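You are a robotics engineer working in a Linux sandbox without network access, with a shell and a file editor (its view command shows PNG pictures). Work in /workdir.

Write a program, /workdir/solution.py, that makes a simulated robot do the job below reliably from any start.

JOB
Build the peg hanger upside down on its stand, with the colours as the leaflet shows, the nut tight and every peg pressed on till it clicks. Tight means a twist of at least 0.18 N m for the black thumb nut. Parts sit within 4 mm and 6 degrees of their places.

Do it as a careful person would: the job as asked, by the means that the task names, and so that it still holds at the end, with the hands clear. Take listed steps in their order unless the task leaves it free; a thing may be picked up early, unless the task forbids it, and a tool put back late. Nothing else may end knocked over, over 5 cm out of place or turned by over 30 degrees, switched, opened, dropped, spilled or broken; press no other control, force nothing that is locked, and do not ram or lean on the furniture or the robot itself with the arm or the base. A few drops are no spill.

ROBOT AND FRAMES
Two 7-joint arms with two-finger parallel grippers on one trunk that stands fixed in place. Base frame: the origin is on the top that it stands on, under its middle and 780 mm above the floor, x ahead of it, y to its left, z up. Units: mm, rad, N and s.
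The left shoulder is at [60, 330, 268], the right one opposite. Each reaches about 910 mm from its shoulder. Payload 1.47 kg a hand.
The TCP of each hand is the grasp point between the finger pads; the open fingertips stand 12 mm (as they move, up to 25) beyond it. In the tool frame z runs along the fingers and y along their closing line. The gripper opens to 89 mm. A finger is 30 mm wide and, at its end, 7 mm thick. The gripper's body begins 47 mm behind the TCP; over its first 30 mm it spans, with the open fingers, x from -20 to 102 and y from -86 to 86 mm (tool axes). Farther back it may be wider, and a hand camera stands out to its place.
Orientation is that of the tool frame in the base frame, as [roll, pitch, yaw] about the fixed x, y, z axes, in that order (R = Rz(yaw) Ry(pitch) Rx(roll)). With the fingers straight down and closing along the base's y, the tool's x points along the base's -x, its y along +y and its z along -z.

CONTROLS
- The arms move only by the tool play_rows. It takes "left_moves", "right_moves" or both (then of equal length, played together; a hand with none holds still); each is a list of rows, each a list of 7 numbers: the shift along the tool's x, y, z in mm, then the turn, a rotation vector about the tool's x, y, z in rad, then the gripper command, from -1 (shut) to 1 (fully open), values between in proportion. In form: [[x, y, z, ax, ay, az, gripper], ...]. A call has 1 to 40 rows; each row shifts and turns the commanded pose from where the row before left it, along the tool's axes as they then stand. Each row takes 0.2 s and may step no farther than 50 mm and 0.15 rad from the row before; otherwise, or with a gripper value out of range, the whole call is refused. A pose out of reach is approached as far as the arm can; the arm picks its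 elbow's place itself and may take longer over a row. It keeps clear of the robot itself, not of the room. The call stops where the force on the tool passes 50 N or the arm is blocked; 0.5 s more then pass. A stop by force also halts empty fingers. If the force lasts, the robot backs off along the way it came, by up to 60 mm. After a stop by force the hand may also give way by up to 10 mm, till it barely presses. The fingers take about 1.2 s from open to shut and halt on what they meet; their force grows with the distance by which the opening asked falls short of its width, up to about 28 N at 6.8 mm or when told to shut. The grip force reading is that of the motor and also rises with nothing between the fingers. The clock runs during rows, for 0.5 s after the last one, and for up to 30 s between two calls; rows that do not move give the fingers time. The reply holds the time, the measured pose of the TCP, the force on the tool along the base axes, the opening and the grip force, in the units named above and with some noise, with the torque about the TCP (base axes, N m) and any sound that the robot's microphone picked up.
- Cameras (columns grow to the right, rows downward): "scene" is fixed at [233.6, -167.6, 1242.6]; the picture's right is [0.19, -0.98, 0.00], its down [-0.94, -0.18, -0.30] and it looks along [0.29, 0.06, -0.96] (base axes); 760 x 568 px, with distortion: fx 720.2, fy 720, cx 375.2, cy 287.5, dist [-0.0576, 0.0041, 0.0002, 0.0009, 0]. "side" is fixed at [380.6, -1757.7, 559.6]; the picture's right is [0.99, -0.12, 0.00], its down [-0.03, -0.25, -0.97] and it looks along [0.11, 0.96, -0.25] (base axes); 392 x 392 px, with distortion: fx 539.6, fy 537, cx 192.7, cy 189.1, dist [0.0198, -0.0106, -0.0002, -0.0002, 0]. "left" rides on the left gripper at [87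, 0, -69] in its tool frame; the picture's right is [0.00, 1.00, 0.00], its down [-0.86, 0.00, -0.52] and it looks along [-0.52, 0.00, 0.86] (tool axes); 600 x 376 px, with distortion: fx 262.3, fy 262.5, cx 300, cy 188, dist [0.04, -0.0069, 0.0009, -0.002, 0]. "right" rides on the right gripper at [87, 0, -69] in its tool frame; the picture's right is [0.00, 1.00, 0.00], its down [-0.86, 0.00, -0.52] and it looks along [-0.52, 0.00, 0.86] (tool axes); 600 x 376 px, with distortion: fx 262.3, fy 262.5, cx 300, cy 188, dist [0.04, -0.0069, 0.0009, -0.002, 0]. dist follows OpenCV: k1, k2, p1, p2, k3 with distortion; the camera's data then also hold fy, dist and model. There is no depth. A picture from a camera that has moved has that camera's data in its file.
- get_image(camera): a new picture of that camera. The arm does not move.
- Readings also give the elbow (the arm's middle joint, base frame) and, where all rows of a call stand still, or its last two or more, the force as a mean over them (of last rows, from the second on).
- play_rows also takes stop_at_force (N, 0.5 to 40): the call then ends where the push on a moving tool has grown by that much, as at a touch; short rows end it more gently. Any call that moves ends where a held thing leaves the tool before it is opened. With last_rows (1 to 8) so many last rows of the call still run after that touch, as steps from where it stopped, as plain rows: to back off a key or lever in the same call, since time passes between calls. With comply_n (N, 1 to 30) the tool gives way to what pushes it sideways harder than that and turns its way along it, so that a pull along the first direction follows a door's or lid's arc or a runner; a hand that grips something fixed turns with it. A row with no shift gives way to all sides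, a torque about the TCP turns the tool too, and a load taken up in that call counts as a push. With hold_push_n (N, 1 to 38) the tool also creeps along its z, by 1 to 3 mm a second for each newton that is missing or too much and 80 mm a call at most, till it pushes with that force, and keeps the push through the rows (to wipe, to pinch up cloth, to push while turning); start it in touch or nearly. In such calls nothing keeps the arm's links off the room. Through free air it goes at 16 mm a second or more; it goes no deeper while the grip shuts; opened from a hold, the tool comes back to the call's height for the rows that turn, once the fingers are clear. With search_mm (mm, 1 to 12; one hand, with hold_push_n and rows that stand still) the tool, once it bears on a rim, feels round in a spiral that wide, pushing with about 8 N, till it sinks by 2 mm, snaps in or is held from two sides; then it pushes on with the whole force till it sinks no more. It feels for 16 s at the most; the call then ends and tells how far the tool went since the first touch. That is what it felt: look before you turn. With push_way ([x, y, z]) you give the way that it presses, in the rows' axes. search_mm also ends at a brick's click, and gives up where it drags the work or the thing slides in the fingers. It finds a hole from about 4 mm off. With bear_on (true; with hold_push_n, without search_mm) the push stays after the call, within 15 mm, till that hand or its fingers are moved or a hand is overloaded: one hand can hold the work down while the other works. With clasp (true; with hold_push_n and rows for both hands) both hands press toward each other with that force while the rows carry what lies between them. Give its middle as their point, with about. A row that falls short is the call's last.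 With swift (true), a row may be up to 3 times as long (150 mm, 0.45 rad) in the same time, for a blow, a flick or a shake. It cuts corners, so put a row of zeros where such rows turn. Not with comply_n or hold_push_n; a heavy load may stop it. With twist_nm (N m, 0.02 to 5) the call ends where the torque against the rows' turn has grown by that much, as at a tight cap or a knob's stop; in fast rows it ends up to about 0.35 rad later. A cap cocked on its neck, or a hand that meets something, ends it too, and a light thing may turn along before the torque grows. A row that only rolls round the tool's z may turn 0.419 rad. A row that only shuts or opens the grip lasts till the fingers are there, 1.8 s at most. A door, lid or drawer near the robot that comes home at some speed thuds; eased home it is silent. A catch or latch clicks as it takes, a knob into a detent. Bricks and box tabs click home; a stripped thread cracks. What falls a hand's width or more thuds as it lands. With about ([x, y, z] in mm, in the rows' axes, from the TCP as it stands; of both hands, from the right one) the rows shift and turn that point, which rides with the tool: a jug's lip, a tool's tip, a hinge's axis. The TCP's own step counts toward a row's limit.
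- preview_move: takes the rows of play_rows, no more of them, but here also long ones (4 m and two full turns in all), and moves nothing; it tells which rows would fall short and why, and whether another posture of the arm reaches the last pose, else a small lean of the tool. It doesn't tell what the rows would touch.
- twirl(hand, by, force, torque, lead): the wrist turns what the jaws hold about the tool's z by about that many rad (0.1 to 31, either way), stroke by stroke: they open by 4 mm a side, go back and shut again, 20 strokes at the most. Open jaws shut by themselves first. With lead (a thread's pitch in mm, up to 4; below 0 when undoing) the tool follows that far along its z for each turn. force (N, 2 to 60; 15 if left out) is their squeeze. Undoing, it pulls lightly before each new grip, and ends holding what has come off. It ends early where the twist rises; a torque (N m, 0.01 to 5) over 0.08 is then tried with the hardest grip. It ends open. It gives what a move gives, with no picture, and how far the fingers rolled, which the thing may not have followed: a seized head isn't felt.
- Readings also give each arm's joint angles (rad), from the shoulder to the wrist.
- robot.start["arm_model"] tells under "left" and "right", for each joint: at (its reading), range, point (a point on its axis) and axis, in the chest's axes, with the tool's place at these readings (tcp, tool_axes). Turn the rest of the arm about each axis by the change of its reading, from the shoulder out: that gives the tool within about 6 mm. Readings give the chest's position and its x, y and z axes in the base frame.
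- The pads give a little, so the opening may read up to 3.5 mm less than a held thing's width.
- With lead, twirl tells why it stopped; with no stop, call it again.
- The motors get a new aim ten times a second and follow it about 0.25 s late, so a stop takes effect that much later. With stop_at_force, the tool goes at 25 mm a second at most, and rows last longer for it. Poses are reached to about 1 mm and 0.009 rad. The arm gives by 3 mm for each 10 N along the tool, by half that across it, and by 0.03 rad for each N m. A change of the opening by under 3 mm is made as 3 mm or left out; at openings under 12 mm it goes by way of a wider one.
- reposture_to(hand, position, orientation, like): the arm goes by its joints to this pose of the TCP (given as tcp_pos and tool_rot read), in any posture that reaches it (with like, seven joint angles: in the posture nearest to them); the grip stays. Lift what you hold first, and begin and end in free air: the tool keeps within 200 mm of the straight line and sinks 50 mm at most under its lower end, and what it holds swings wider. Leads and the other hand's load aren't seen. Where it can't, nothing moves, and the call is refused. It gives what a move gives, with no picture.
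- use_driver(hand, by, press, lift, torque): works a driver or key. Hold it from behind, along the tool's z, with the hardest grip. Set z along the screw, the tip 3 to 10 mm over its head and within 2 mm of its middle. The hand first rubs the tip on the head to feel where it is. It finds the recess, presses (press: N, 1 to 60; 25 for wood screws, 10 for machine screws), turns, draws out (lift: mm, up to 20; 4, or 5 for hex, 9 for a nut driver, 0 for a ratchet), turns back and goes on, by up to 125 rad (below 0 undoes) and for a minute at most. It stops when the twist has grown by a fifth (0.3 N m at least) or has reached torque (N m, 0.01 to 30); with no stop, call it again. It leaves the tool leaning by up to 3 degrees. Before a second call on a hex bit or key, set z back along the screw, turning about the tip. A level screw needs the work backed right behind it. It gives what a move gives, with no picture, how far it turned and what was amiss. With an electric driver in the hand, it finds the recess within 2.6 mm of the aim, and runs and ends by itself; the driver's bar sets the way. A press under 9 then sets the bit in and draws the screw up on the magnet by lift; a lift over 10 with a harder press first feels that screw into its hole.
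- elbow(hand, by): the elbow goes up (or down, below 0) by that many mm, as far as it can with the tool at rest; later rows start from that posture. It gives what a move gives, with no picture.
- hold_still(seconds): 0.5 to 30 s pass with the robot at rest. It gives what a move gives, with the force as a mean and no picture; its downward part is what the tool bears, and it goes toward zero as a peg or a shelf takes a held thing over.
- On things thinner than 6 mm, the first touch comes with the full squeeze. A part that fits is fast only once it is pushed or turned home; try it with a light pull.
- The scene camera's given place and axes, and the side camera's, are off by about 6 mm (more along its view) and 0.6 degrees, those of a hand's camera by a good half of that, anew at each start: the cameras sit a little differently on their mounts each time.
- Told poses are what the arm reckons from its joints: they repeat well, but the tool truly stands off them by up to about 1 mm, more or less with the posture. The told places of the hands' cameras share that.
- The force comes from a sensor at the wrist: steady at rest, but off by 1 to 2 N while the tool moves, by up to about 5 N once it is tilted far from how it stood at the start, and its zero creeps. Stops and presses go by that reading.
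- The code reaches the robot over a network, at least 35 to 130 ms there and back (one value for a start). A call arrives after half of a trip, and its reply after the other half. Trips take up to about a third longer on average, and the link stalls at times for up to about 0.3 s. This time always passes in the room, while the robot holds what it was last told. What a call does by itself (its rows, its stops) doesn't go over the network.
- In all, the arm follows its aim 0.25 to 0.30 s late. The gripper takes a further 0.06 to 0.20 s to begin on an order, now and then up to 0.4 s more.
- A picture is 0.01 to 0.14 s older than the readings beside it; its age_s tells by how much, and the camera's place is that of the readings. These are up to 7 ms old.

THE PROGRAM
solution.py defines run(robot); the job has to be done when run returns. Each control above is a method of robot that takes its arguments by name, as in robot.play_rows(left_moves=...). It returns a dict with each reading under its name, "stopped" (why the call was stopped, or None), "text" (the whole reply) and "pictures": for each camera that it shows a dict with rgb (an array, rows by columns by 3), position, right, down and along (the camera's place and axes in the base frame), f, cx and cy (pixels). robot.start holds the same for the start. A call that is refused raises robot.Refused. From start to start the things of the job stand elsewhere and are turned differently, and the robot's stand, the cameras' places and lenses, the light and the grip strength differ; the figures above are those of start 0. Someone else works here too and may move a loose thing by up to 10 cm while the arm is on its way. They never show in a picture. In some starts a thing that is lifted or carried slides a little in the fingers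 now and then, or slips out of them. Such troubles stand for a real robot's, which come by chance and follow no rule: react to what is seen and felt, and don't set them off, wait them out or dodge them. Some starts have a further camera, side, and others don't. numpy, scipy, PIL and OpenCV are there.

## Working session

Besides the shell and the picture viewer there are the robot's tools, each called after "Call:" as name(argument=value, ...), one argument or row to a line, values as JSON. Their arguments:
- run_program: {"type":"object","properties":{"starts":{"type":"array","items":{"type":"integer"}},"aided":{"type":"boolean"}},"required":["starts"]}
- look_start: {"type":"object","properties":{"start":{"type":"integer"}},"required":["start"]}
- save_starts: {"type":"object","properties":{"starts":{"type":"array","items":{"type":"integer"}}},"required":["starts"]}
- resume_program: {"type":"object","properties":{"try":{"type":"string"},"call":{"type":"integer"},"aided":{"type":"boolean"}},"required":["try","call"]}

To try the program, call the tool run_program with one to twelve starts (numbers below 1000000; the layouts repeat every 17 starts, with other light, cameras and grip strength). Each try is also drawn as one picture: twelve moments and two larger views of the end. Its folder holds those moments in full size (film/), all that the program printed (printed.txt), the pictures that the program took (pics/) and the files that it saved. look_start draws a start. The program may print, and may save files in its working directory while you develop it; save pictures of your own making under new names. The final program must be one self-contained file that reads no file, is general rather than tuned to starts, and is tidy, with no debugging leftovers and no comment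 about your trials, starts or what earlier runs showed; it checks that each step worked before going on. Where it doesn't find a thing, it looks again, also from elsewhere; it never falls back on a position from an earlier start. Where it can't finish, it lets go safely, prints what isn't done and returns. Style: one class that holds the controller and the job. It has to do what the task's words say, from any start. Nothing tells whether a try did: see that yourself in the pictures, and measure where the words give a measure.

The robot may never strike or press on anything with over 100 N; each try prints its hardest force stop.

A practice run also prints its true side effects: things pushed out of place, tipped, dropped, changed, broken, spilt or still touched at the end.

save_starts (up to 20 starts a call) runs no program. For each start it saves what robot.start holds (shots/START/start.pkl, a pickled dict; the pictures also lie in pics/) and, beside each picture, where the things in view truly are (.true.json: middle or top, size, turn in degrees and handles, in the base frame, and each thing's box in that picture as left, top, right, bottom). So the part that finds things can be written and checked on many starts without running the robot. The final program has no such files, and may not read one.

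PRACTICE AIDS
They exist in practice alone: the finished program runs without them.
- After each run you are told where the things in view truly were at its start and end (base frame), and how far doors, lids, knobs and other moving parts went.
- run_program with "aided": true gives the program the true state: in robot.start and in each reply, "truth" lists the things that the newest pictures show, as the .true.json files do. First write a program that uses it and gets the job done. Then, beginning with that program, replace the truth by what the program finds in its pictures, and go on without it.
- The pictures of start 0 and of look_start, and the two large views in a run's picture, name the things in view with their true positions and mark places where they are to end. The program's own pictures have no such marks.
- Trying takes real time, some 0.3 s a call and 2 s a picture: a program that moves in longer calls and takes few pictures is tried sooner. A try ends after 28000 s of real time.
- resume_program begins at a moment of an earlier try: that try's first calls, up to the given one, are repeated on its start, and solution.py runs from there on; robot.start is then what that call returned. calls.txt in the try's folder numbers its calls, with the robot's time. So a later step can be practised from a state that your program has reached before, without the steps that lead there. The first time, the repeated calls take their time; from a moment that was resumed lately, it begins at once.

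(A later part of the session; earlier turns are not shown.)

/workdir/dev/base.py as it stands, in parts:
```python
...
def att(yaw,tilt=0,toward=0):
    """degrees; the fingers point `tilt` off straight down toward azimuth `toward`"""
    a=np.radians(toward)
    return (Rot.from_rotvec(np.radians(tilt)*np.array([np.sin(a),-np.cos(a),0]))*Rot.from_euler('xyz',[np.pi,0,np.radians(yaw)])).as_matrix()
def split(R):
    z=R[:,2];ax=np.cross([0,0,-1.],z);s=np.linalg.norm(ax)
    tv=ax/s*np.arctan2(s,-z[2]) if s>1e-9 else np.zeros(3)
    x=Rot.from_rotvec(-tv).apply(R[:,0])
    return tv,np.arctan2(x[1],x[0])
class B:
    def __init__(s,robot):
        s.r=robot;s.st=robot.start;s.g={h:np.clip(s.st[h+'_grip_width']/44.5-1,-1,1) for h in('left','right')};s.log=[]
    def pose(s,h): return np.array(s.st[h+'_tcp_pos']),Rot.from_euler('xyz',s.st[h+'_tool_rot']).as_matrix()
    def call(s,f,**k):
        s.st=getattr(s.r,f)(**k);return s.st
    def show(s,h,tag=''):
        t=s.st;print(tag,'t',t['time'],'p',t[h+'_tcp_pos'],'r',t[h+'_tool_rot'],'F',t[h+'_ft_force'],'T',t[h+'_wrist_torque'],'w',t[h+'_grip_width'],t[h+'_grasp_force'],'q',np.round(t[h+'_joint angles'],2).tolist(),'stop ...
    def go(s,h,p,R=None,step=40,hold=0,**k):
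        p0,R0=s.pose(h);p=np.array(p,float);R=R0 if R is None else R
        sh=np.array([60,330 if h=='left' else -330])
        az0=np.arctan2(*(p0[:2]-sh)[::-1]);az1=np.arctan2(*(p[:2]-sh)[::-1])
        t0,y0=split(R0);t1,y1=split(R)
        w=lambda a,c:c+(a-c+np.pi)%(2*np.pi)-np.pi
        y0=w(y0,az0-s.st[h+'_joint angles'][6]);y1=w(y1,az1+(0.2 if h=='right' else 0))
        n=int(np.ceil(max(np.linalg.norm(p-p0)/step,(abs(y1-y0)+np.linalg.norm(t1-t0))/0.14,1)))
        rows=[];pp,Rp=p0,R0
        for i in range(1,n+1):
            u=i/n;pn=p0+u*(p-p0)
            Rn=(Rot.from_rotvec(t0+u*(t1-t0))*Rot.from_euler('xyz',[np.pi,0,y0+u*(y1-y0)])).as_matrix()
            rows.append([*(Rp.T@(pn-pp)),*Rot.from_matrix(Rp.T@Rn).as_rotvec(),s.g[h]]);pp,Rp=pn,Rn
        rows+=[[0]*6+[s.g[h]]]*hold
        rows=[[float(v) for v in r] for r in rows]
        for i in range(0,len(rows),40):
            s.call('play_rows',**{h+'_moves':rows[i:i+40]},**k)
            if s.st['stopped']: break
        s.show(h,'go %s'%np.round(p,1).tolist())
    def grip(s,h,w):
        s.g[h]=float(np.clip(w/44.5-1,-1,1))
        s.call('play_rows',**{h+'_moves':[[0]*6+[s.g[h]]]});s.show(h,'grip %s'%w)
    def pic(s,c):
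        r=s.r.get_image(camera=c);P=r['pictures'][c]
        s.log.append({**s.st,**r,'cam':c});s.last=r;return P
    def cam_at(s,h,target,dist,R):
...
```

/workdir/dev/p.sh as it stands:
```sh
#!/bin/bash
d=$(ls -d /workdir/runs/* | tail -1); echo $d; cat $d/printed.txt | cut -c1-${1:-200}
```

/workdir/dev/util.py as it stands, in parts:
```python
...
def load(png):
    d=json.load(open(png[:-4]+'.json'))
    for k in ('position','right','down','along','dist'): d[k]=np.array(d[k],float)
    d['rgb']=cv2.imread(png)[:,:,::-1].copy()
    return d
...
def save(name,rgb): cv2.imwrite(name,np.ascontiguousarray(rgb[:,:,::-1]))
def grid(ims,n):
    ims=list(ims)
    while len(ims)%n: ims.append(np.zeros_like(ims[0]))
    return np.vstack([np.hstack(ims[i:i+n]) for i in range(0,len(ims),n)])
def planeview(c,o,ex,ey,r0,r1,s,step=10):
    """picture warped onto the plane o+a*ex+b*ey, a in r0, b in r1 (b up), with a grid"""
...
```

Call:
run_program(
  starts=[0],
  aided=true,
)

```text
start 0: the program ran to its end; ended at 65 s after 59 calls; force stops 0; side effects: none; picture: runs/005_start0/film.png
truly, at the start (base frame, mm): grey hanger arm middle [337.0, -100.0, 19.0], turned 40.0 degrees; grey hanger arm middle [316.0, -219.0, 19.0], turned 25.0 degrees; grey hanger arm middle [331.0, -277.0, 19.0], turned 45.0 degrees; grey hanger arm middle [519.0, -176.0, 19.0], turned 55.0 degrees; green clamp disc middle [450.0, -135.0, 13.0], turned -34.0 degrees; black thumb nut middle [319.0, -397.0, 13.0], turned -112.0 degrees; yellow swivel peg middle [689.0, 32.0, 39.0], turned 45.0 degrees; yellow swivel peg middle [732.0, 74.0, 39.0], turned 44.0 degrees; yellow swivel peg middle [774.0, 117.0, 39.0], turned 44.0 degrees; yellow swivel peg middle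 [640.0, 82.0, 39.0], turned 45.0 degrees; blue swivel peg middle [682.0, 124.0, 39.0], turned 45.0 degrees; blue swivel peg middle [725.0, 166.0, 39.0], turned 44.0 degrees; blue swivel peg middle [590.0, 132.0, 39.0], turned 45.0 degrees; blue swivel peg middle [633.0, 174.0, 39.0], turned 45.0 degrees; red swivel peg middle [676.0, 216.0, 39.0], turned 45.0 degrees; spray nozzle middle [404.0, 641.0, 199.0], turned to 90.0 degrees (shut 0.0, open 90.0)
truly, at the end (base frame, mm): grey hanger arm middle [337.0, -100.0, 19.0], turned 40.0 degrees; grey hanger arm middle [316.0, -219.0, 19.0], turned 25.0 degrees; grey hanger arm middle [330.0, -277.0, 19.0], turned 45.0 degrees; grey hanger arm middle [519.0, -176.0, 19.0], turned 55.0 degrees; green clamp disc middle [450.0, -135.0, 13.0], turned -34.0 degrees; black thumb nut middle [319.0, -397.0, 13.0], turned -111.0 degrees; yellow swivel peg middle [689.0, 32.0, 39.0], turned 45.0 degrees; yellow swivel peg middle [732.0, 74.0, 39.0], turned 44.0 degrees; yellow swivel peg middle [774.0, 117.0, 39.0], turned 44.0 degrees; yellow swivel peg middle [640.0, 82.0, 39.0], turned 45.0 degrees; blue swivel peg middle [682.0, 124.0, 39.0], turned 45.0 degrees; blue swivel peg middle [725.0, 166.0, 39.0], turned 44.0 degrees; blue swivel peg middle [590.0, 132.0, 39.0], turned 45.0 degrees; blue swivel peg middle [633.0, 174.0, 39.0], turned 45.0 degrees; red swivel peg middle [676.0, 216.0, 39.0], turned 45.0 degrees; spray nozzle middle [404.0, 641.0, 199.0], turned to 90.0 degrees (shut 0.0, open 90.0)
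truly, parts that move: spray nozzle turns from 0 (shut) to 90 (open) degrees: 90 at the start, 90 to 90 on the way, 90 at the end
 as far along as the tool got
   touch t 51.1 p [430.0, -260.2, 34.0] r [3.141, -0.005, 0.789] F [0.1, -0.1, 0.3] T [0.01, 0.01, 0.01] w 25.9 0.1 q [0.9, 0.13, -0.69, 2.59, 0.19, 0.46, -0.74] stop None
go [430.0, -260.0, 45.0] t 51.9 p [429.7, -259.3, 44.9] r [-3.138, 0.002, 0.78] F [-0.1, -0.1, -0.2] T [0.02, 0.0, -0.01] w 25.9 0.0 q [0.91, 0.08, -0.71, 2.58, 0.12, 0.5, -0.68] stop None
grip 14 t 52.9 p [429.5, -259.3, 44.7] r [-3.136, 0.002, 0.78] F [0.0, 0.0, -0.2] T [0.0, 0.01, -0.01] w 14.1 0.1 q [0.91, 0.09, -0.7, 2.58, 0.12, 0.5, -0.68] stop None
go [430.0, -260.0, 45.0] t 53.7 p [429.7, -260.1, 45.0] r [3.138, 0.007, 0.789] F [0.1, 0.1, -0.2] T [-0.01, 0.02, -0.01] w 14.1 0.2 q [0.91, 0.09, -0.71, 2.58, 0.1, 0.5, -0.68] stop None
go [430.0, -260.0, 10.0] t 56.3 p [429.9, -260.4, 34.2] r [3.135, 0.0, 0.789] F [0.1, -0.3, 0.5] T [0.02, 0.02, 0.0] w 14.1 0.0 q [0.9, 0.12, -0.68, 2.59, 0.17, 0.46, -0.72] stop stopped in row 9 (right hand): the force on the tool changed by as much as was asked; the commanded pose now lies on the row's line, as far along as the tool got
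   touch t 57.4 p [429.9, -260.3, 34.2] r [3.135, 0.0, 0.791] F [-0.1, -0.2, 0.3] T [0.01, 0.0, 0.0] w 14.1 0.1 q [0.9, 0.12, -0.68, 2.59, 0.17, 0.46, -0.72] stop None
go [430.0, -260.0, 45.0] t 58.2 p [430.4, -260.1, 44.8] r [-3.138, 0.0, 0.782] F [0.1, -0.5, -0.4] T [0.08, 0.02, 0.0] w 14.1 0.0 q [0.9, 0.09, -0.7, 2.58, 0.12, 0.5, -0.68] stop None
grip 0 t 59.5 p [430.5, -259.9, 45.3] r [-3.138, 0.002, 0.78] F [0.0, 0.0, -0.2] T [0.0, 0.01, 0.0] w 0.0 22.6 q [0.9, 0.09, -0.7, 2.58, 0.12, 0.5, -0.68] stop None
go [430.0, -260.0, 45.0] t 60.3 p [429.5, -260.3, 45.1] r [-3.14, -0.003, 0.785] F [-0.3, 0.2, -0.1] T [-0.01, -0.03, 0.0] w 0.0 23.0 q [0.9, 0.08, -0.7, 2.59, 0.11, 0.49, -0.68] stop None
go [430.0, -260.0, 10.0] t 62.9 p [430.4, -260.3, 33.3] r [-3.141, -0.002, 0.787] F [0.0, 0.2, 0.5] T [-0.02, 0.01, 0.0] w 0.0 23.0 q [0.88, 0.13, -0.67, 2.59, 0.19, 0.46, -0.74] stop stopped in row 9 (right hand): the force on the tool changed by as much as was asked; the commanded pose now lies on the row's line, as far along as the tool got
   touch t 64.1 p [430.3, -260.3, 33.3] r [-3.141, -0.003, 0.787] F [0.0, 0.2, 0.5] T [0.0, 0.01, 0.0] w 0.0 22.7 q [0.88, 0.13, -0.67, 2.59, 0.19, 0.46, -0.74] stop None
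go [430.0, -260.0, 45.0] t 64.9 p [429.6, -259.6, 45.3] r [-3.141, -0.003, 0.785] F [0.1, -0.2, -0.1] T [0.03, 0.01, 0.0] w 0.0 22.5 q [0.9, 0.08, -0.7, 2.59, 0.11, 0.49, -0.68] stop None
```

```bash
cd /workdir; dev/p.sh 150 | grep -v '^go \[4.0.0, -260.0, \(100\|45\)' | sed 's/ q \[.*//' | head -45
```

```text
/workdir/runs/005_start0
go 4.0 [ 0.1 -0.7 -0.8] [-4.5  5.4 -3.4]
hold 5.2 [ 0.  -0.5 -0.5] [-5.4  4.5  1.6]
hold 6.3 [ 0.1 -0.5 -0.5] [-5.4  4.5  1.6]
hold 7.4 [ 0.1 -0.5 -0.5] [-5.4  4.5  1.6]
zero 8.2 [ 0.1 -0.5 -0.5] [-5.4  4.5  1.6]
zero 9.1 [ 0.1 -0.5 -0.5] [-5.4  4.5  1.6]
zero 9.9 [ 0.1 -0.5 -0.5] [-5.4  4.5  1.6]
again 10.8 [-0.3  0.3 -0.5] [ 4.7 -2.4  1.6]
again 11.6 [-0.3  0.3  0.6] [ 4.7 -2.4  1.6]
again 12.4 [-0.2  0.2 -0.2] [-0.3  5.4 -5.4]
again 13.2 [ 1.  -0.5 -0.3] [ 1.  -3.2  3.6]
x+.3 14.0 [ 0.9 -0.4 -0.3] [ 1.  -3.2  3.6]
x+.3 14.8 [0.7 0.3 0.5] [ 1.  -3.2  3.6]
x+.3 15.7 [0.8 0.4 0.5] [ 1.  -3.2  3.6]
x+.3 16.5 [0.8 0.4 0.5] [ 1.  -3.2  3.6]
x+.3 17.3 [1.9 0.7 0.4] [ 1.  -3.2  3.6]
x+.3 18.1 [1.7 0.7 0.3] [ 1.  -3.2  3.6]
x-.3 19.0 [1.8 0.7 0.4] [ 1.  -3.2  3.6]
x-.3 19.8 [1.8 0.7 0.4] [ 1.  -3.2  3.6]
x-.3 20.6 [0.6 0.7 0.4] [ 1.  -3.2  3.6]
x-.3 21.4 [0.7 0.8 0.5] [ 1.  -3.2  3.6]
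x-.3 22.3 [0.7 0.8 0.5] [ 1.  -3.2  3.6]
x-.3 23.1 [ 1.  -0.6  0.4] [ 1.  -3.2  3.6]
16
grip 89 t 23.9 p [401.0, -260.5, 100.4] r [3.14, -0.003, 0.789] F [-0.1, 0.0, 0.2] T [-0.01, -0.02, 0.01] w 89.0 0.0
go [430.0, -260.0, 10.0] t 29.2 p [429.5, -260.1, 21.2] r [3.14, -0.002, 0.782] F [0.1, -0.1, 0.2] T [0.03, 0.01, -0.01] w 89.0 0.1
   touch t 30.3 p [429.4, -260.2, 21.2] r [3.14, -0.002, 0.782] F [-0.4, 0.0, 0.2] T [0.01, -0.03, 0.0] w 89.0 0.0
grip 60 t 32.6 p [430.7, -259.6, 45.2] r [3.14, 0.007, 0.789] F [0.0, 0.0, -0.1] T [0.0, 0.0, 0.0] w 60.2 0.1
go [430.0, -260.0, 10.0] t 36.5 p [429.4, -260.5, 30.2] r [3.142, -0.004, 0.789] F [0.0, -0.1, 0.5] T [0.02, 0.01, -0.01] w 60.2 0.0
   touch t 37.6 p [429.3, -260.5, 30.2] r [-3.14, -0.005, 0.789] F [0.0, -0.2, 0.3] T [0.02, 0.0, 0.01] w 60.2 0.2
grip 40 t 39.7 p [430.2, -259.8, 45.3] r [3.14, 0.007, 0.78] F [-0.1, -0.1, -0.1] T [0.01, -0.01, -0.01] w 40.0 0.1
go [430.0, -260.0, 10.0] t 43.2 p [430.4, -260.3, 33.2] r [-3.142, -0.004, 0.789] F [-0.1, 0.1, 0.5] T [0.0, -0.03, 0.01] w 40.0 0.0
   touch t 44.3 p [430.3, -260.3, 33.2] r [-3.142, -0.005, 0.789] F [-0.1, -0.1, 0.3] T [-0.01, -0.03, 0.0] w 40.0 0.1
grip 26 t 46.4 p [430.1, -259.8, 44.8] r [3.14, 0.007, 0.78] F [-0.1, -0.1, -0.4] T [0.02, -0.01, 0.0] w 25.9 0.0
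go [430.0, -260.0, 10.0] t 49.9 p [430.2, -260.2, 34.0] r [3.141, -0.003, 0.789] F [0.4, -0.2, 0.5] T [0.04, 0.05, 0.01] w 25.9 0.0
   touch t 51.1 p [430.0, -260.2, 34.0] r [3.141, -0.005, 0.789] F [0.1, -0.1, 0.3] T [0.01, 0.01, 0.01] w 25.9 0.1
grip 14 t 52.9 p [429.5, -259.3, 44.7] r [-3.136, 0.002, 0.78] F [0.0, 0.0, -0.2] T [0.0, 0.01, -0.01] w 14.1 0.1
go [430.0, -260.0, 10.0] t 56.3 p [429.9, -260.4, 34.2] r [3.135, 0.0, 0.789] F [0.1, -0.3, 0.5] T [0.02, 0.02, 0.0] w 14.1 0.0
   touch t 57.4 p [429.9, -260.3, 34.2] r [3.135, 0.0, 0.791] F [-0.1, -0.2, 0.3] T [0.01, 0.0, 0.0] w 14.1 0.1
grip 0 t 59.5 p [430.5, -259.9, 45.3] r [-3.138, 0.002, 0.78] F [0.0, 0.0, -0.2] T [0.0, 0.01, 0.0] w 0.0 22.6
go [430.0, -260.0, 10.0] t 62.9 p [430.4, -260.3, 33.3] r [-3.141, -0.002, 0.787] F [0.0, 0.2, 0.5] T [-0.02, 0.01, 0.0] w 0.0 23.0
   touch t 64.1 p [430.3, -260.3, 33.3] r [-3.141, -0.003, 0.787] F [0.0, 0.2, 0.5] T [0.0, 0.01, 0.0] w 0.0 22.7
```

```bash
cd /workdir; cat dev/base.py - > solution.py <<'E'
def run(robot):
    b=B(robot)
    b.go('right',[560,-60,320],att(90))
    b.go('left',[500,400,430],att(90))
    R=att(90,59,-90)
    b.go('left',np.array([560,200,380])-R@[87,0,-69],R,hold=2)
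    for w in (89,66,40,26,14):
        b.grip('right',w);b.pic('left')
    b.go('right',[560,-60,320],att(0),hold=2);b.pic('left')
    b.go('right',[560,-100,200],att(0),hold=2);b.pic('left')
    b.go('right',[560,-100,200],att(90),hold=2);b.pic('left')
    b.pic('side');b.pic('scene')
    pickle.dump(b.log,open('log.pkl','wb'))
E
```

```text
(no output)
```

Call:
run_program(
  starts=[0],
)

```text
start 0: the program ran to its end; ended at 23 s after 21 calls; force stops 0; side effects: none; picture: runs/006_start0/film.png
truly, at the start (base frame, mm): grey hanger arm middle [337.0, -100.0, 19.0], turned 40.0 degrees; grey hanger arm middle [316.0, -219.0, 19.0], turned 25.0 degrees; grey hanger arm middle [331.0, -277.0, 19.0], turned 45.0 degrees; grey hanger arm middle [519.0, -176.0, 19.0], turned 55.0 degrees; green clamp disc middle [450.0, -135.0, 13.0], turned -34.0 degrees; black thumb nut middle [319.0, -397.0, 13.0], turned -112.0 degrees; yellow swivel peg middle [689.0, 32.0, 39.0], turned 45.0 degrees; yellow swivel peg middle [732.0, 74.0, 39.0], turned 44.0 degrees; yellow swivel peg middle [774.0, 117.0, 39.0], turned 44.0 degrees; yellow swivel peg middle [640.0, 82.0, 39.0], turned 45.0 degrees; blue swivel peg middle [682.0, 124.0, 39.0], turned 45.0 degrees; blue swivel peg middle [725.0, 166.0, 39.0], turned 44.0 degrees; blue swivel peg middle [590.0, 132.0, 39.0], turned 45.0 degrees; blue swivel peg middle [633.0, 174.0, 39.0], turned 45.0 degrees; red swivel peg middle [676.0, 216.0, 39.0], turned 45.0 degrees; spray nozzle middle [404.0, 641.0, 199.0], turned to 90.0 degrees (shut 0.0, open 90.0)
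truly, at the end (base frame, mm): grey hanger arm middle [337.0, -100.0, 19.0], turned 40.0 degrees; grey hanger arm middle [316.0, -219.0, 19.0], turned 25.0 degrees; grey hanger arm middle [331.0, -277.0, 19.0], turned 45.0 degrees; grey hanger arm middle [519.0, -176.0, 19.0], turned 55.0 degrees; green clamp disc middle [450.0, -135.0, 13.0], turned -34.0 degrees; black thumb nut middle [319.0, -397.0, 13.0], turned -112.0 degrees; yellow swivel peg middle [689.0, 32.0, 39.0], turned 45.0 degrees; yellow swivel peg middle [732.0, 74.0, 39.0], turned 44.0 degrees; yellow swivel peg middle [774.0, 117.0, 39.0], turned 44.0 degrees; yellow swivel peg middle [640.0, 82.0, 39.0], turned 45.0 degrees; blue swivel peg middle [682.0, 124.0, 39.0], turned 45.0 degrees; blue swivel peg middle [725.0, 166.0, 39.0], turned 44.0 degrees; blue swivel peg middle [590.0, 132.0, 39.0], turned 45.0 degrees; blue swivel peg middle [633.0, 174.0, 39.0], turned 45.0 degrees; red swivel peg middle [676.0, 216.0, 39.0], turned 45.0 degrees; green hanger hub middle [491.0, -38.0, 73.0], turned 45.0 degrees
truly, parts that move: spray nozzle turns from 0 (shut) to 90 (open) degrees: 90 at the start, 90 to 90 on the way, 90 at the end
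go [560.0, -60.0, 320.0] t 3.0 p [560.3, -60.4, 319.5] r [-3.138, 0.003, 1.571] F [-0.2, -0.2, 0.4] T [0.04, -0.03, -0.01] w 89.0 0.1 q [1.22, 0.51, -1.03, 1.34, 0.43, 1.53, -1.34] stop None
go [500.0, 400.0, 430.0] t 6.2 p [406.0, 531.8, 389.0] r [3.14, 0.005, -1.546] F [0.0, 0.3, -0.3] T [-0.05, 0.01, 0.01] w 89.0 0.1 q [-3.01, -1.56, 0.44, 1.66, 1.35, 2.69, 3.06] stop None
go [560.0, 96.0, 419.0] t 7.0 p [406.6, 529.9, 390.1] r [-3.14, 0.005, -1.547] F [-0.1, 0.0, 0.0] T [0.0, -0.01, -0.01] w 89.0 0.1 q [-3.02, -1.56, 0.42, 1.66, 1.36, 2.71, 3.06] stop None
grip 89 t 7.8 p [559.7, -60.3, 318.9] r [-3.138, 0.002, 1.576] F [-0.2, -0.2, -0.2] T [0.03, -0.03, 0.0] w 89.0 0.0 q [1.23, 0.51, -1.03, 1.34, 0.43, 1.53, -1.34] stop None
grip 66 t 9.3 p [559.7, -60.3, 318.8] r [-3.138, 0.002, 1.576] F [-0.2, -0.1, -0.1] T [0.02, -0.03, 0.0] w 65.9 0.0 q [1.23, 0.51, -1.03, 1.34, 0.43, 1.53, -1.34] stop None
grip 40 t 10.7 p [559.7, -60.3, 318.8] r [-3.138, 0.002, 1.574] F [-0.2, -0.1, -0.1] T [0.02, -0.03, -0.01] w 40.0 0.0 q [1.23, 0.51, -1.03, 1.34, 0.43, 1.53, -1.34] stop None
grip 26 t 12.1 p [559.7, -60.3, 318.7] r [-3.138, 0.002, 1.574] F [-0.2, -0.2, -0.2] T [0.03, -0.03, 0.0] w 25.9 0.0 q [1.23, 0.51, -1.03, 1.34, 0.43, 1.53, -1.34] stop None
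grip 14 t 13.4 p [559.7, -60.3, 318.7] r [-3.138, 0.002, 1.574] F [-0.2, -0.1, -0.3] T [0.02, -0.04, 0.0] w 14.1 0.1 q [1.23, 0.51, -1.03, 1.34, 0.43, 1.53, -1.34] stop None
go [560.0, -60.0, 320.0] t 17.0 p [559.9, -59.7, 320.6] r [-3.141, -0.002, -0.005] F [-0.2, 0.0, 0.1] T [0.0, -0.02, 0.0] w 14.1 0.2 q [1.35, 0.67, -1.32, 1.33, 0.65, 1.61, 0.12] stop None
go [560.0, -100.0, 200.0] t 18.9 p [560.4, -100.6, 200.3] r [-3.14, 0.0, 0.003] F [-0.3, -0.1, 0.1] T [0.01, -0.05, 0.01] w 14.1 0.1 q [1.43, 0.7, -1.31, 1.71, 0.7, 1.29, -0.03] stop None
go [560.0, -100.0, 200.0] t 22.5 p [559.8, -99.2, 199.8] r [-3.14, 0.002, 1.567] F [-0.2, 0.0, 0.1] T [0.01, -0.02, 0.0] w 14.1 0.0 q [1.28, 0.49, -1.03, 1.73, 0.45, 1.18, -1.44] stop None
```

```bash
cd /workdir; python3 - <<'E'
import sys; sys.path.insert(0,'dev')
from util import *
d=sorted(glob.glob('runs/*'))[-1]
L=pickle.load(open(d+'/log.pkl','rb'))
ims=[]
for k in (0,1,2,3,5):
    l=L[k];R=Rot.from_euler('xyz',l['right_tool_rot']).as_matrix();p=np.array(l['right_tcp_pos'])
    if k<5: ims.append(planeview(l['pictures']['left'],p+R[:,0]*10,R[:,1],-R[:,2],(-100,100),(-35,165),2.4,20))
    else: ims.append(planeview(l['pictures']['left'],p,R[:,0],-R[:,2],(-70,130),(-35,165),2.4,20))
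l=L[6];R=Rot.from_euler('xyz',l['right_tool_rot']).as_matrix();p=np.array(l['right_tcp_pos'])
ims.append(planeview(l['pictures']['left'],p,R[:,0],-R[:,2],(-220,180),(-35,365),1.2,40))
save('pics/b1.png',grid(ims,3))
E
```

```text
(no output)
```

View /workdir/pics/b1.png

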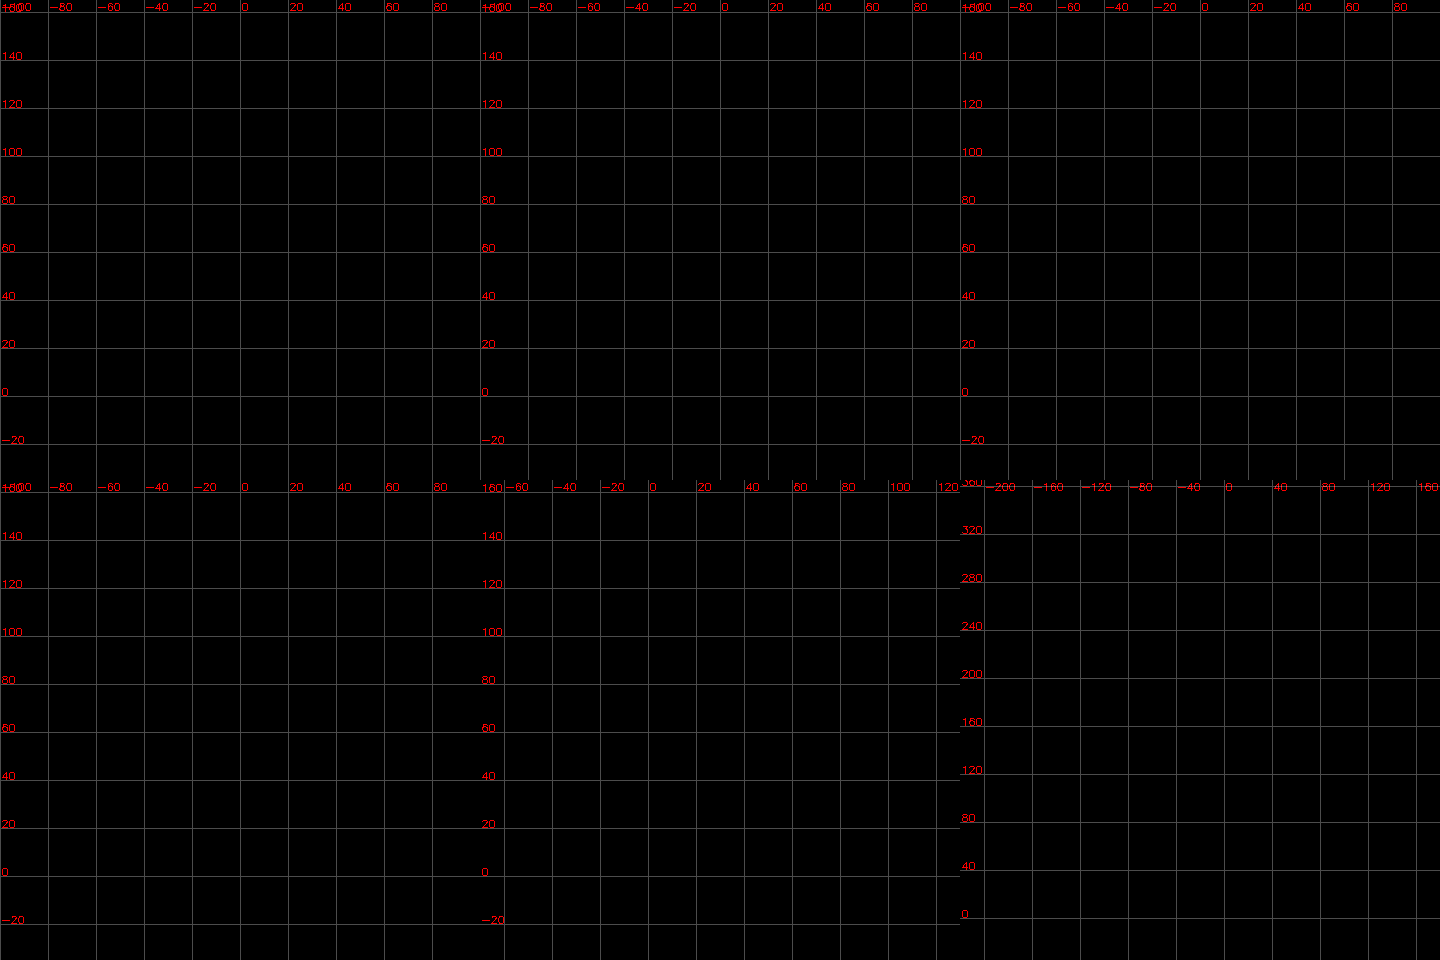

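```bash
cd /workdir; sed -i "s/y0=w(y0,az0-s.st\[h+'_joint angles'\]\[6\])/y0=w(y0,az0+(1 if h=='left' else -1)*s.st[h+'_joint angles'][6])/" dev/base.py solution.py; grep -c "else -1)\*s.st" solution.py
cat > dev/v1.py <<'E'
import sys; sys.path.insert(0,'dev')
from util import *
d=sorted(glob.glob('runs/*'))[-1]
L=pickle.load(open(d+'/log.pkl','rb'))
ims=[]
for k in (0,1,2,3,5):
    l=L[k];R=Rot.from_euler('xyz',l['right_tool_rot']).as_matrix();p=np.array(l['right_tcp_pos'])
    if k<5: ims.append(planeview(l['pictures']['left'],p+R[:,0]*10,R[:,1],-R[:,2],(-100,100),(-35,165),2.4,20))
    else: ims.append(planeview(l['pictures']['left'],p,R[:,0],-R[:,2],(-70,130),(-35,165),2.4,20))
l=L[6];R=Rot.from_euler('xyz',l['right_tool_rot']).as_matrix();p=np.array(l['right_tcp_pos'])
ims.append(planeview(l['pictures']['left'],p,R[:,0],-R[:,2],(-220,180),(-35,365),1.2,40))
save('pics/b2.png',grid(ims,3)); print(grid(ims,3).mean())
E
```

```text
1
```

Call:
run_program(
  starts=[0],
  aided=true,
)

```text
start 0: the program ran to its end; ended at 25 s after 21 calls; force stops 0; side effects: none; picture: runs/007_start0/film.png
truly, at the start (base frame, mm): grey hanger arm middle [337.0, -100.0, 19.0], turned 40.0 degrees; grey hanger arm middle [316.0, -219.0, 19.0], turned 25.0 degrees; grey hanger arm middle [331.0, -277.0, 19.0], turned 45.0 degrees; grey hanger arm middle [519.0, -176.0, 19.0], turned 55.0 degrees; green clamp disc middle [450.0, -135.0, 13.0], turned -34.0 degrees; black thumb nut middle [319.0, -397.0, 13.0], turned -112.0 degrees; yellow swivel peg middle [689.0, 32.0, 39.0], turned 45.0 degrees; yellow swivel peg middle [732.0, 74.0, 39.0], turned 44.0 degrees; yellow swivel peg middle [774.0, 117.0, 39.0], turned 44.0 degrees; yellow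 swivel peg middle [640.0, 82.0, 39.0], turned 45.0 degrees; blue swivel peg middle [682.0, 124.0, 39.0], turned 45.0 degrees; blue swivel peg middle [725.0, 166.0, 39.0], turned 44.0 degrees; blue swivel peg middle [590.0, 132.0, 39.0], turned 45.0 degrees; blue swivel peg middle [633.0, 174.0, 39.0], turned 45.0 degrees; red swivel peg middle [676.0, 216.0, 39.0], turned 45.0 degrees; spray nozzle middle [404.0, 641.0, 199.0], turned to 90.0 degrees (shut 0.0, open 90.0)
truly, at the end (base frame, mm): grey hanger arm middle [337.0, -100.0, 19.0], turned 40.0 degrees; grey hanger arm middle [316.0, -219.0, 19.0], turned 25.0 degrees; grey hanger arm middle [331.0, -277.0, 19.0], turned 45.0 degrees; grey hanger arm middle [519.0, -176.0, 19.0], turned 55.0 degrees; green clamp disc middle [450.0, -135.0, 13.0], turned -34.0 degrees; black thumb nut middle [319.0, -397.0, 13.0], turned -112.0 degrees; yellow swivel peg middle [689.0, 32.0, 39.0], turned 45.0 degrees; yellow swivel peg middle [732.0, 74.0, 39.0], turned 44.0 degrees; yellow swivel peg middle [774.0, 117.0, 39.0], turned 44.0 degrees; yellow swivel peg middle [640.0, 82.0, 39.0], turned 45.0 degrees; blue swivel peg middle [682.0, 124.0, 39.0], turned 45.0 degrees; blue swivel peg middle [725.0, 166.0, 39.0], turned 44.0 degrees; blue swivel peg middle [590.0, 132.0, 39.0], turned 45.0 degrees; blue swivel peg middle [633.0, 174.0, 39.0], turned 45.0 degrees; red swivel peg middle [676.0, 216.0, 39.0], turned 45.0 degrees; green hanger hub middle [491.0, -38.0, 73.0], turned 45.0 degrees
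truly, parts that move: spray nozzle turns from 0 (shut) to 90 (open) degrees: 90 at the start, 90 to 90 on the way, 90 at the end
go [560.0, -60.0, 320.0] t 3.0 p [560.3, -60.4, 319.5] r [-3.138, 0.003, 1.571] F [-0.2, -0.2, 0.4] T [0.04, -0.03, -0.01] w 89.0 0.1 q [1.22, 0.51, -1.03, 1.34, 0.43, 1.53, -1.34] stop None
go [500.0, 400.0, 430.0] t 6.1 p [500.1, 400.2, 430.4] r [-3.141, -0.002, 1.573] F [0.2, 0.1, 0.0] T [-0.01, 0.03, 0.0] w 89.0 0.1 q [-0.28, -0.05, 0.11, 1.52, 0.0, 1.68, 1.41] stop None
go [560.0, 96.0, 419.0] t 8.7 p [560.3, 96.4, 419.4] r [3.138, 1.03, 1.567] F [0.6, 0.4, -0.1] T [-0.03, 0.06, -0.08] w 89.0 0.0 q [-0.14, 0.08, 0.22, 1.72, 1.04, 1.39, 1.42] stop None
grip 89 t 9.5 p [559.6, -59.9, 318.8] r [-3.138, 0.002, 1.574] F [-0.3, -0.1, 0.1] T [0.03, -0.05, 0.0] w 89.0 0.1 q [1.23, 0.51, -1.03, 1.34, 0.43, 1.53, -1.34] stop None
grip 66 t 11.1 p [559.6, -59.9, 318.8] r [-3.138, 0.002, 1.576] F [-0.2, 0.0, -0.1] T [0.0, -0.03, -0.01] w 65.9 0.0 q [1.23, 0.51, -1.03, 1.34, 0.43, 1.53, -1.34] stop None
grip 40 t 12.6 p [559.6, -59.8, 318.7] r [-3.138, 0.002, 1.576] F [-0.3, -0.1, -0.1] T [0.02, -0.05, 0.0] w 40.0 0.1 q [1.23, 0.51, -1.03, 1.34, 0.43, 1.53, -1.34] stop None
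grip 26 t 14.0 p [559.6, -59.8, 318.7] r [-3.138, 0.002, 1.574] F [-0.3, 0.0, -0.2] T [0.01, -0.04, -0.01] w 25.9 0.1 q [1.23, 0.51, -1.03, 1.34, 0.43, 1.53, -1.34] stop None
grip 14 t 15.3 p [559.6, -59.9, 318.6] r [-3.138, 0.002, 1.574] F [-0.3, 0.0, -0.1] T [0.0, -0.05, -0.01] w 14.1 0.1 q [1.23, 0.51, -1.03, 1.34, 0.43, 1.53, -1.34] stop None
go [560.0, -60.0, 320.0] t 18.9 p [559.8, -59.5, 320.8] r [-3.142, -0.004, -0.005] F [-0.2, -0.2, -0.1] T [0.03, -0.02, 0.0] w 14.1 0.0 q [1.35, 0.67, -1.33, 1.33, 0.64, 1.61, 0.12] stop None
go [560.0, -100.0, 200.0] t 20.8 p [559.7, -100.5, 199.8] r [-3.14, 0.002, -0.003] F [0.0, -0.1, 0.1] T [0.02, 0.02, -0.01] w 14.1 0.1 q [1.44, 0.7, -1.31, 1.71, 0.71, 1.3, -0.03] stop None
go [560.0, -100.0, 200.0] t 24.4 p [560.0, -99.8, 199.8] r [3.14, 0.003, 1.571] F [-0.1, 0.1, 0.0] T [-0.01, -0.02, 0.0] w 14.1 0.0 q [1.29, 0.5, -1.04, 1.73, 0.46, 1.18, -1.44] stop None
```

```bash
cd /workdir; python3 dev/v1.py
```

```text
135.29840880594136
```

View /workdir/pics/b2.png

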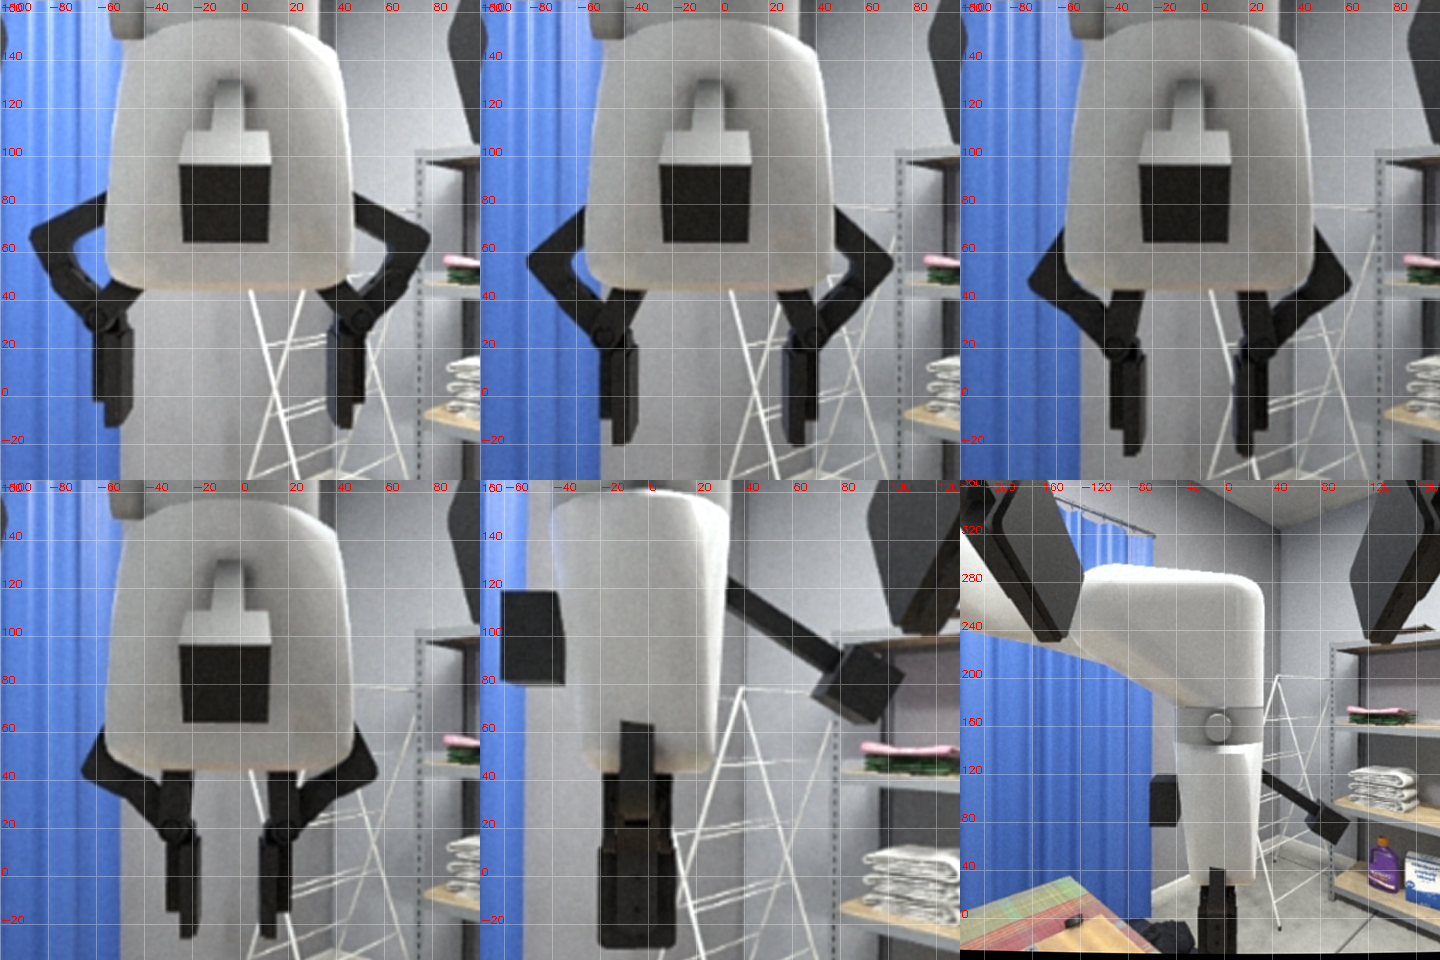

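```bash
cd /workdir; python3 - <<'E'
t=open('dev/base.py').read()
t=t.replace("s.log=[]\n","s.log=[];s.cmd={}\n")
t=t.replace("        p0,R0=s.pose(h);p=np.array(p,float)","        p0,R0=s.aim(h);p=np.array(p,float)")
t=t.replace("        s.show(h,'go %s'%np.round(p,1).tolist())","        s.cmd[h]=None if s.st['stopped'] or 'hold_push_n' in k else (p,R)\n        if not quiet: s.show(h,'go %s'%np.round(p,1).tolist())")
t=t.replace("step=40,hold=0,**k","step=40,hold=0,quiet=False,**k")
t=t.replace("    def call(s","""    def aim(s,h):
        c=s.cmd.get(h);m=s.pose(h)
        return c if c is not None and np.linalg.norm(c[0]-m[0])<3 else m
    def true(s,name): return [t for t in s.st['truth'] if name in t['name']]
    def extra(s): return ' | '.join(l for l in s.st['text'].split('\\n') if not any(l.startswith(k) for k in('time','left_','right_','chest','right joints','left joints')))
    def call(s""")
t=t.replace("""print(tag,'t',t['time'],'p',t[h+'_tcp_pos'],'r',t[h+'_tool_rot'],'F',t[h+'_ft_force'],'T',t[h+'_wrist_torque'],'w',t[h+'_grip_width'],t[h+'_grasp_force'],'q',np.round(t[h+'_joint angles'],2).tolist(),'stop',t['stopped'])""","""print(tag,'t',t['time'],'p',t[h+'_tcp_pos'],'F',t[h+'_ft_force'],'w',t[h+'_grip_width'],t[h+'_grasp_force'],'j7',t[h+'_joint angles'][6],s.extra().replace('the force on the tool changed by as much as was asked; the commanded pose now lies on the row\\'s line, as far along as the tool got','touch'))""")
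t=t.replace("def pic(s,c):","def pic(s,c,tag=''):").replace("'cam':c}","'cam':c,'tag':tag}").replace("s.last=r;","s.last=r;s.st={**s.st,'truth':r.get('truth',[])};")
open('dev/base.py','w').write(t)
E
cat dev/base.py - > solution.py <<'E'
def tr(b,name,near):
    T=b.true(name)
    if not T: return None
    t=min(T,key=lambda t:np.linalg.norm(np.array(t['centre'])-near));return t['centre'],t['yaw'],t['tilt']
def run(robot):
    b=B(robot);h='right';H=np.array([490.4,-37.6,0])
    try:
        arms=b.true('hanger arm');disc=b.true('disc')[0];nut=b.true('nut')[0]
        for a,d in zip(arms,(90,0,180,-90)):
            c=np.array(a['centre']);R=att(a['yaw']+180);u=-R[:,0]
            b.go(h,[*c[:2],170],R,quiet=True);b.grip(h,28);b.go(h,[*c[:2],90],R,quiet=True,hold=1);b.pic(h,'armlook')
            b.go(h,[*c[:2],35.5],R,step=10,stop_at_force=6);b.grip(h,0);b.pic(h,'armgrip')
            b.go(h,[*c[:2],150],R);b.pic(h,'armheld');print(tr(b,'hanger arm',c))
            R=att(d+180);p=H-80*R[:,0]
            b.go(h,p+[0,0,150],R,quiet=True);b.go(h,p+[0,0,128],R,hold=1);b.pic(h,'armover');print(tr(b,'hanger arm',p+[0,0,110]))
            b.go(h,p+[0,0,108],R,step=1.5,stop_at_force=4);b.pic(h,'armin');b.grip(h,28);b.go(h,p+[0,0,170],R,quiet=True,hold=1);b.pic(h,'armdone');print('placed',tr(b,'hanger arm',p+[0,0,100]))
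        c=np.array(disc['centre']);R=att(45)
        b.go(h,[*c[:2],170],R,quiet=True);b.grip(h,68);b.go(h,[*c[:2],90],R,quiet=True,hold=1);b.pic(h,'disclook')
        b.go(h,[*c[:2],32],R,step=10,stop_at_force=6);b.grip(h,0);b.pic(h,'discgrip')
        b.go(h,[*c[:2],165],R);b.pic(h,'discheld');b.go(h,H+[0,0,162],R,hold=1);b.pic(h,'discover');print(tr(b,'disc',H))
        b.go(h,H+[0,0,115],R,step=2,stop_at_force=4);b.grip(h,68);b.go(h,H+[0,0,170],R,quiet=True,hold=1);b.pic(h,'discdone');print('placed',tr(b,'disc',H))
        c=np.array(nut['centre']);R=att(0)
        b.go(h,[*c[:2],170],R,quiet=True);b.grip(h,42);b.go(h,[*c[:2],90],R,quiet=True,hold=1);b.pic(h,'nutlook')
        b.go(h,[*c[:2],36],R,step=10,stop_at_force=6);b.grip(h,0);b.pic(h,'nutgrip')
        b.go(h,[*c[:2],165],R);b.pic(h,'nutheld');R=att(90);b.go(h,H+[0,0,163],R,hold=1);b.pic(h,'nutover');print(tr(b,'nut',H))
        b.go(h,H+[0,0,135],R,step=1.5,stop_at_force=3);b.pic(h,'nuton');print(tr(b,'nut',H))
        for i in range(4):
            b.call('twirl',hand=h,by=20,lead=1.25,torque=0.26);b.show(h,'twirl');b.pic(h,'twirl');print(tr(b,'nut',H))
    finally:
        pickle.dump(b.log,open('log.pkl','wb'))
E
```

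```text
(no output)
```

Call:
run_program(
  starts=[9],
  aided=true,
)

```text
start 9: the program ran to its end; ended at 290 s after 104 calls; force stops 0; side effects: none; picture: runs/008_start9/film.png
truly, at the start (base frame, mm): grey hanger arm middle [410.0, -307.0, 19.0], turned 88.0 degrees; grey hanger arm middle [403.0, -131.0, 19.0], turned -63.0 degrees; grey hanger arm middle [247.0, -303.0, 19.0], turned -62.0 degrees; grey hanger arm middle [546.0, -200.0, 19.0], turned -156.0 degrees; green clamp disc middle [327.0, -204.0, 13.0], turned -30.0 degrees; black thumb nut middle [265.0, -245.0, 16.0], turned -135.0 degrees; yellow swivel peg middle [689.0, 32.0, 39.0], turned 45.0 degrees; yellow swivel peg middle [732.0, 74.0, 39.0], turned 44.0 degrees; yellow swivel peg middle [774.0, 117.0, 39.0], turned 45.0 degrees; yellow swivel peg middle [640.0, 82.0, 39.0], turned 45.0 degrees; blue swivel peg middle [682.0, 124.0, 39.0], turned 45.0 degrees; blue swivel peg middle [725.0, 166.0, 39.0], turned 44.0 degrees; blue swivel peg middle [590.0, 132.0, 39.0], turned 45.0 degrees; blue swivel peg middle [633.0, 174.0, 39.0], turned 45.0 degrees; red swivel peg middle [676.0, 216.0, 39.0], turned 45.0 degrees; leaflet middle [334.0, 101.0, 138.0], turned 48.0 degrees
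truly, at the end (base frame, mm): grey hanger arm middle [489.0, 43.0, 99.0], turned 91.0 degrees; grey hanger arm middle [570.0, -35.0, 99.0], turned 3.0 degrees; grey hanger arm middle [247.0, -303.0, 19.0], turned -62.0 degrees; grey hanger arm middle [493.0, -118.0, 99.0], turned -88.0 degrees; green clamp disc middle [491.0, -38.0, 105.0], turned -26.0 degrees; black thumb nut middle [490.0, -38.0, 115.0], turned -75.0 degrees; yellow swivel peg middle [689.0, 32.0, 39.0], turned 45.0 degrees; yellow swivel peg middle [732.0, 74.0, 39.0], turned 44.0 degrees; yellow swivel peg middle [774.0, 117.0, 39.0], turned 45.0 degrees; yellow swivel peg middle [640.0, 82.0, 39.0], turned 45.0 degrees; blue swivel peg middle [682.0, 124.0, 39.0], turned 45.0 degrees; blue swivel peg middle [725.0, 166.0, 39.0], turned 44.0 degrees; blue swivel peg middle [591.0, 132.0, 39.0], turned 45.0 degrees; blue swivel peg middle [633.0, 174.0, 39.0], turned 45.0 degrees; red swivel peg middle [676.0, 216.0, 39.0], turned 45.0 degrees; green hanger hub middle [490.0, -38.0, 73.0], turned 45.0 degrees
28.0] t 77.6 p [490.7, -117.9, 127.8] F [0.1, -0.1, 0.0] w 14.0 27.6 j7 -1.454 
([491.0, -118.0, 111.0], -90.0, 0)
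go [490.4, -117.6, 108.0] t 79.7 p [491.3, -117.8, 120.8] F [-0.1, -0.1, 0.8] w 14.0 27.9 j7 -1.468 stopped in row 7 (right hand): touch
grip 28 t 80.9 p [491.3, -117.8, 120.8] F [0.1, -0.1, 0.1] w 28.0 0.1 j7 -1.468 
placed ([493.0, -118.0, 101.0], -89.0, 3)
grip 68 t 85.2 p [326.5, -203.0, 170.7] F [0.1, -0.1, -0.1] w 68.0 0.2 j7 -0.909 
go [327.0, -204.0, 32.0] t 89.2 p [326.1, -204.3, 32.8] F [0.0, -0.2, 0.1] w 68.0 0.1 j7 -0.953 
grip 0 t 90.9 p [326.3, -204.1, 33.0] F [0.0, -0.3, 0.5] w 54.0 27.9 j7 -0.953 
go [327.0, -204.0, 165.0] t 92.3 p [326.2, -203.4, 165.7] F [0.1, -0.1, -0.2] w 54.0 27.1 j7 -0.902 
go [490.4, -37.6, 162.0] t 94.5 p [490.3, -37.0, 161.3] F [0.0, -0.3, 0.0] w 54.0 27.4 j7 -0.623 
([491.0, -37.0, 141.0], -30.0, 0)
go [490.4, -37.6, 115.0] t 98.8 p [490.9, -37.3, 129.6] F [-0.3, -0.3, 0.9] w 54.0 27.0 j7 -0.653 stopped in row 19 (right hand): touch
grip 68 t 99.9 p [489.9, -37.3, 129.8] F [0.1, -0.3, 0.0] w 68.0 0.0 j7 -0.651 
placed ([492.0, -37.0, 105.0], -28.0, 0)
grip 42 t 104.4 p [264.7, -244.3, 168.4] F [0.1, -0.2, 0.0] w 42.0 0.1 j7 -0.246 
go [265.0, -245.0, 36.0] t 109.0 p [264.6, -244.3, 34.6] F [0.2, -0.2, -0.1] w 42.0 0.1 j7 0.044 
grip 0 t 110.4 p [264.5, -244.3, 34.6] F [0.2, -0.4, 0.3] w 28.0 27.7 j7 0.044 
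go [265.0, -245.0, 165.0] t 111.8 p [264.4, -244.8, 163.7] F [0.2, 0.1, 0.4] w 28.0 27.9 j7 0.072 
go [490.4, -37.6, 163.0] t 115.0 p [490.8, -36.8, 162.1] F [-0.1, -0.3, -0.1] w 28.0 27.6 j7 -0.85 
([492.0, -38.0, 143.0], -46.0, 1)
go [490.4, -37.6, 135.0] t 118.7 p [490.0, -37.1, 141.9] F [-0.1, 0.0, 0.4] w 28.0 27.7 j7 -0.834 stopped in row 16 (right hand): touch
([491.0, -38.0, 123.0], -46.0, 0)
twirl t 183.3 p [490.9, -37.2, 138.9] F [0.0, 0.0, -0.1] w 42.0 0.1 j7 2.704 fingers rolled: 19.373 | strokes: 7
([491.0, -37.0, 119.0], -71.0, 0)
twirl t 244.4 p [489.1, -37.4, 135.5] F [0.2, -0.1, -0.4] w 41.6 0.1 j7 2.7 fingers rolled: 15.708 | strokes: 6
([490.0, -37.0, 116.0], 112.0, 0)
twirl t 277.9 p [488.9, -37.3, 135.3] F [-0.1, 0.1, -0.4] w 42.0 0.1 j7 -0.141 fingers rolled: 3.211 | strokes: 4 | stopped: the twist at the wrist rose to the torque asked for
([490.0, -38.0, 115.0], -66.0, 0)
twirl t 290.3 p [489.2, -37.2, 135.2] F [0.0, -0.1, -0.6] w 39.2 0.0 j7 0.03 fingers rolled: 0.035 | strokes: 2 | stopped: the twist at the wrist rose to the torque asked for
([490.0, -38.0, 115.0], -75.0, 0)
```

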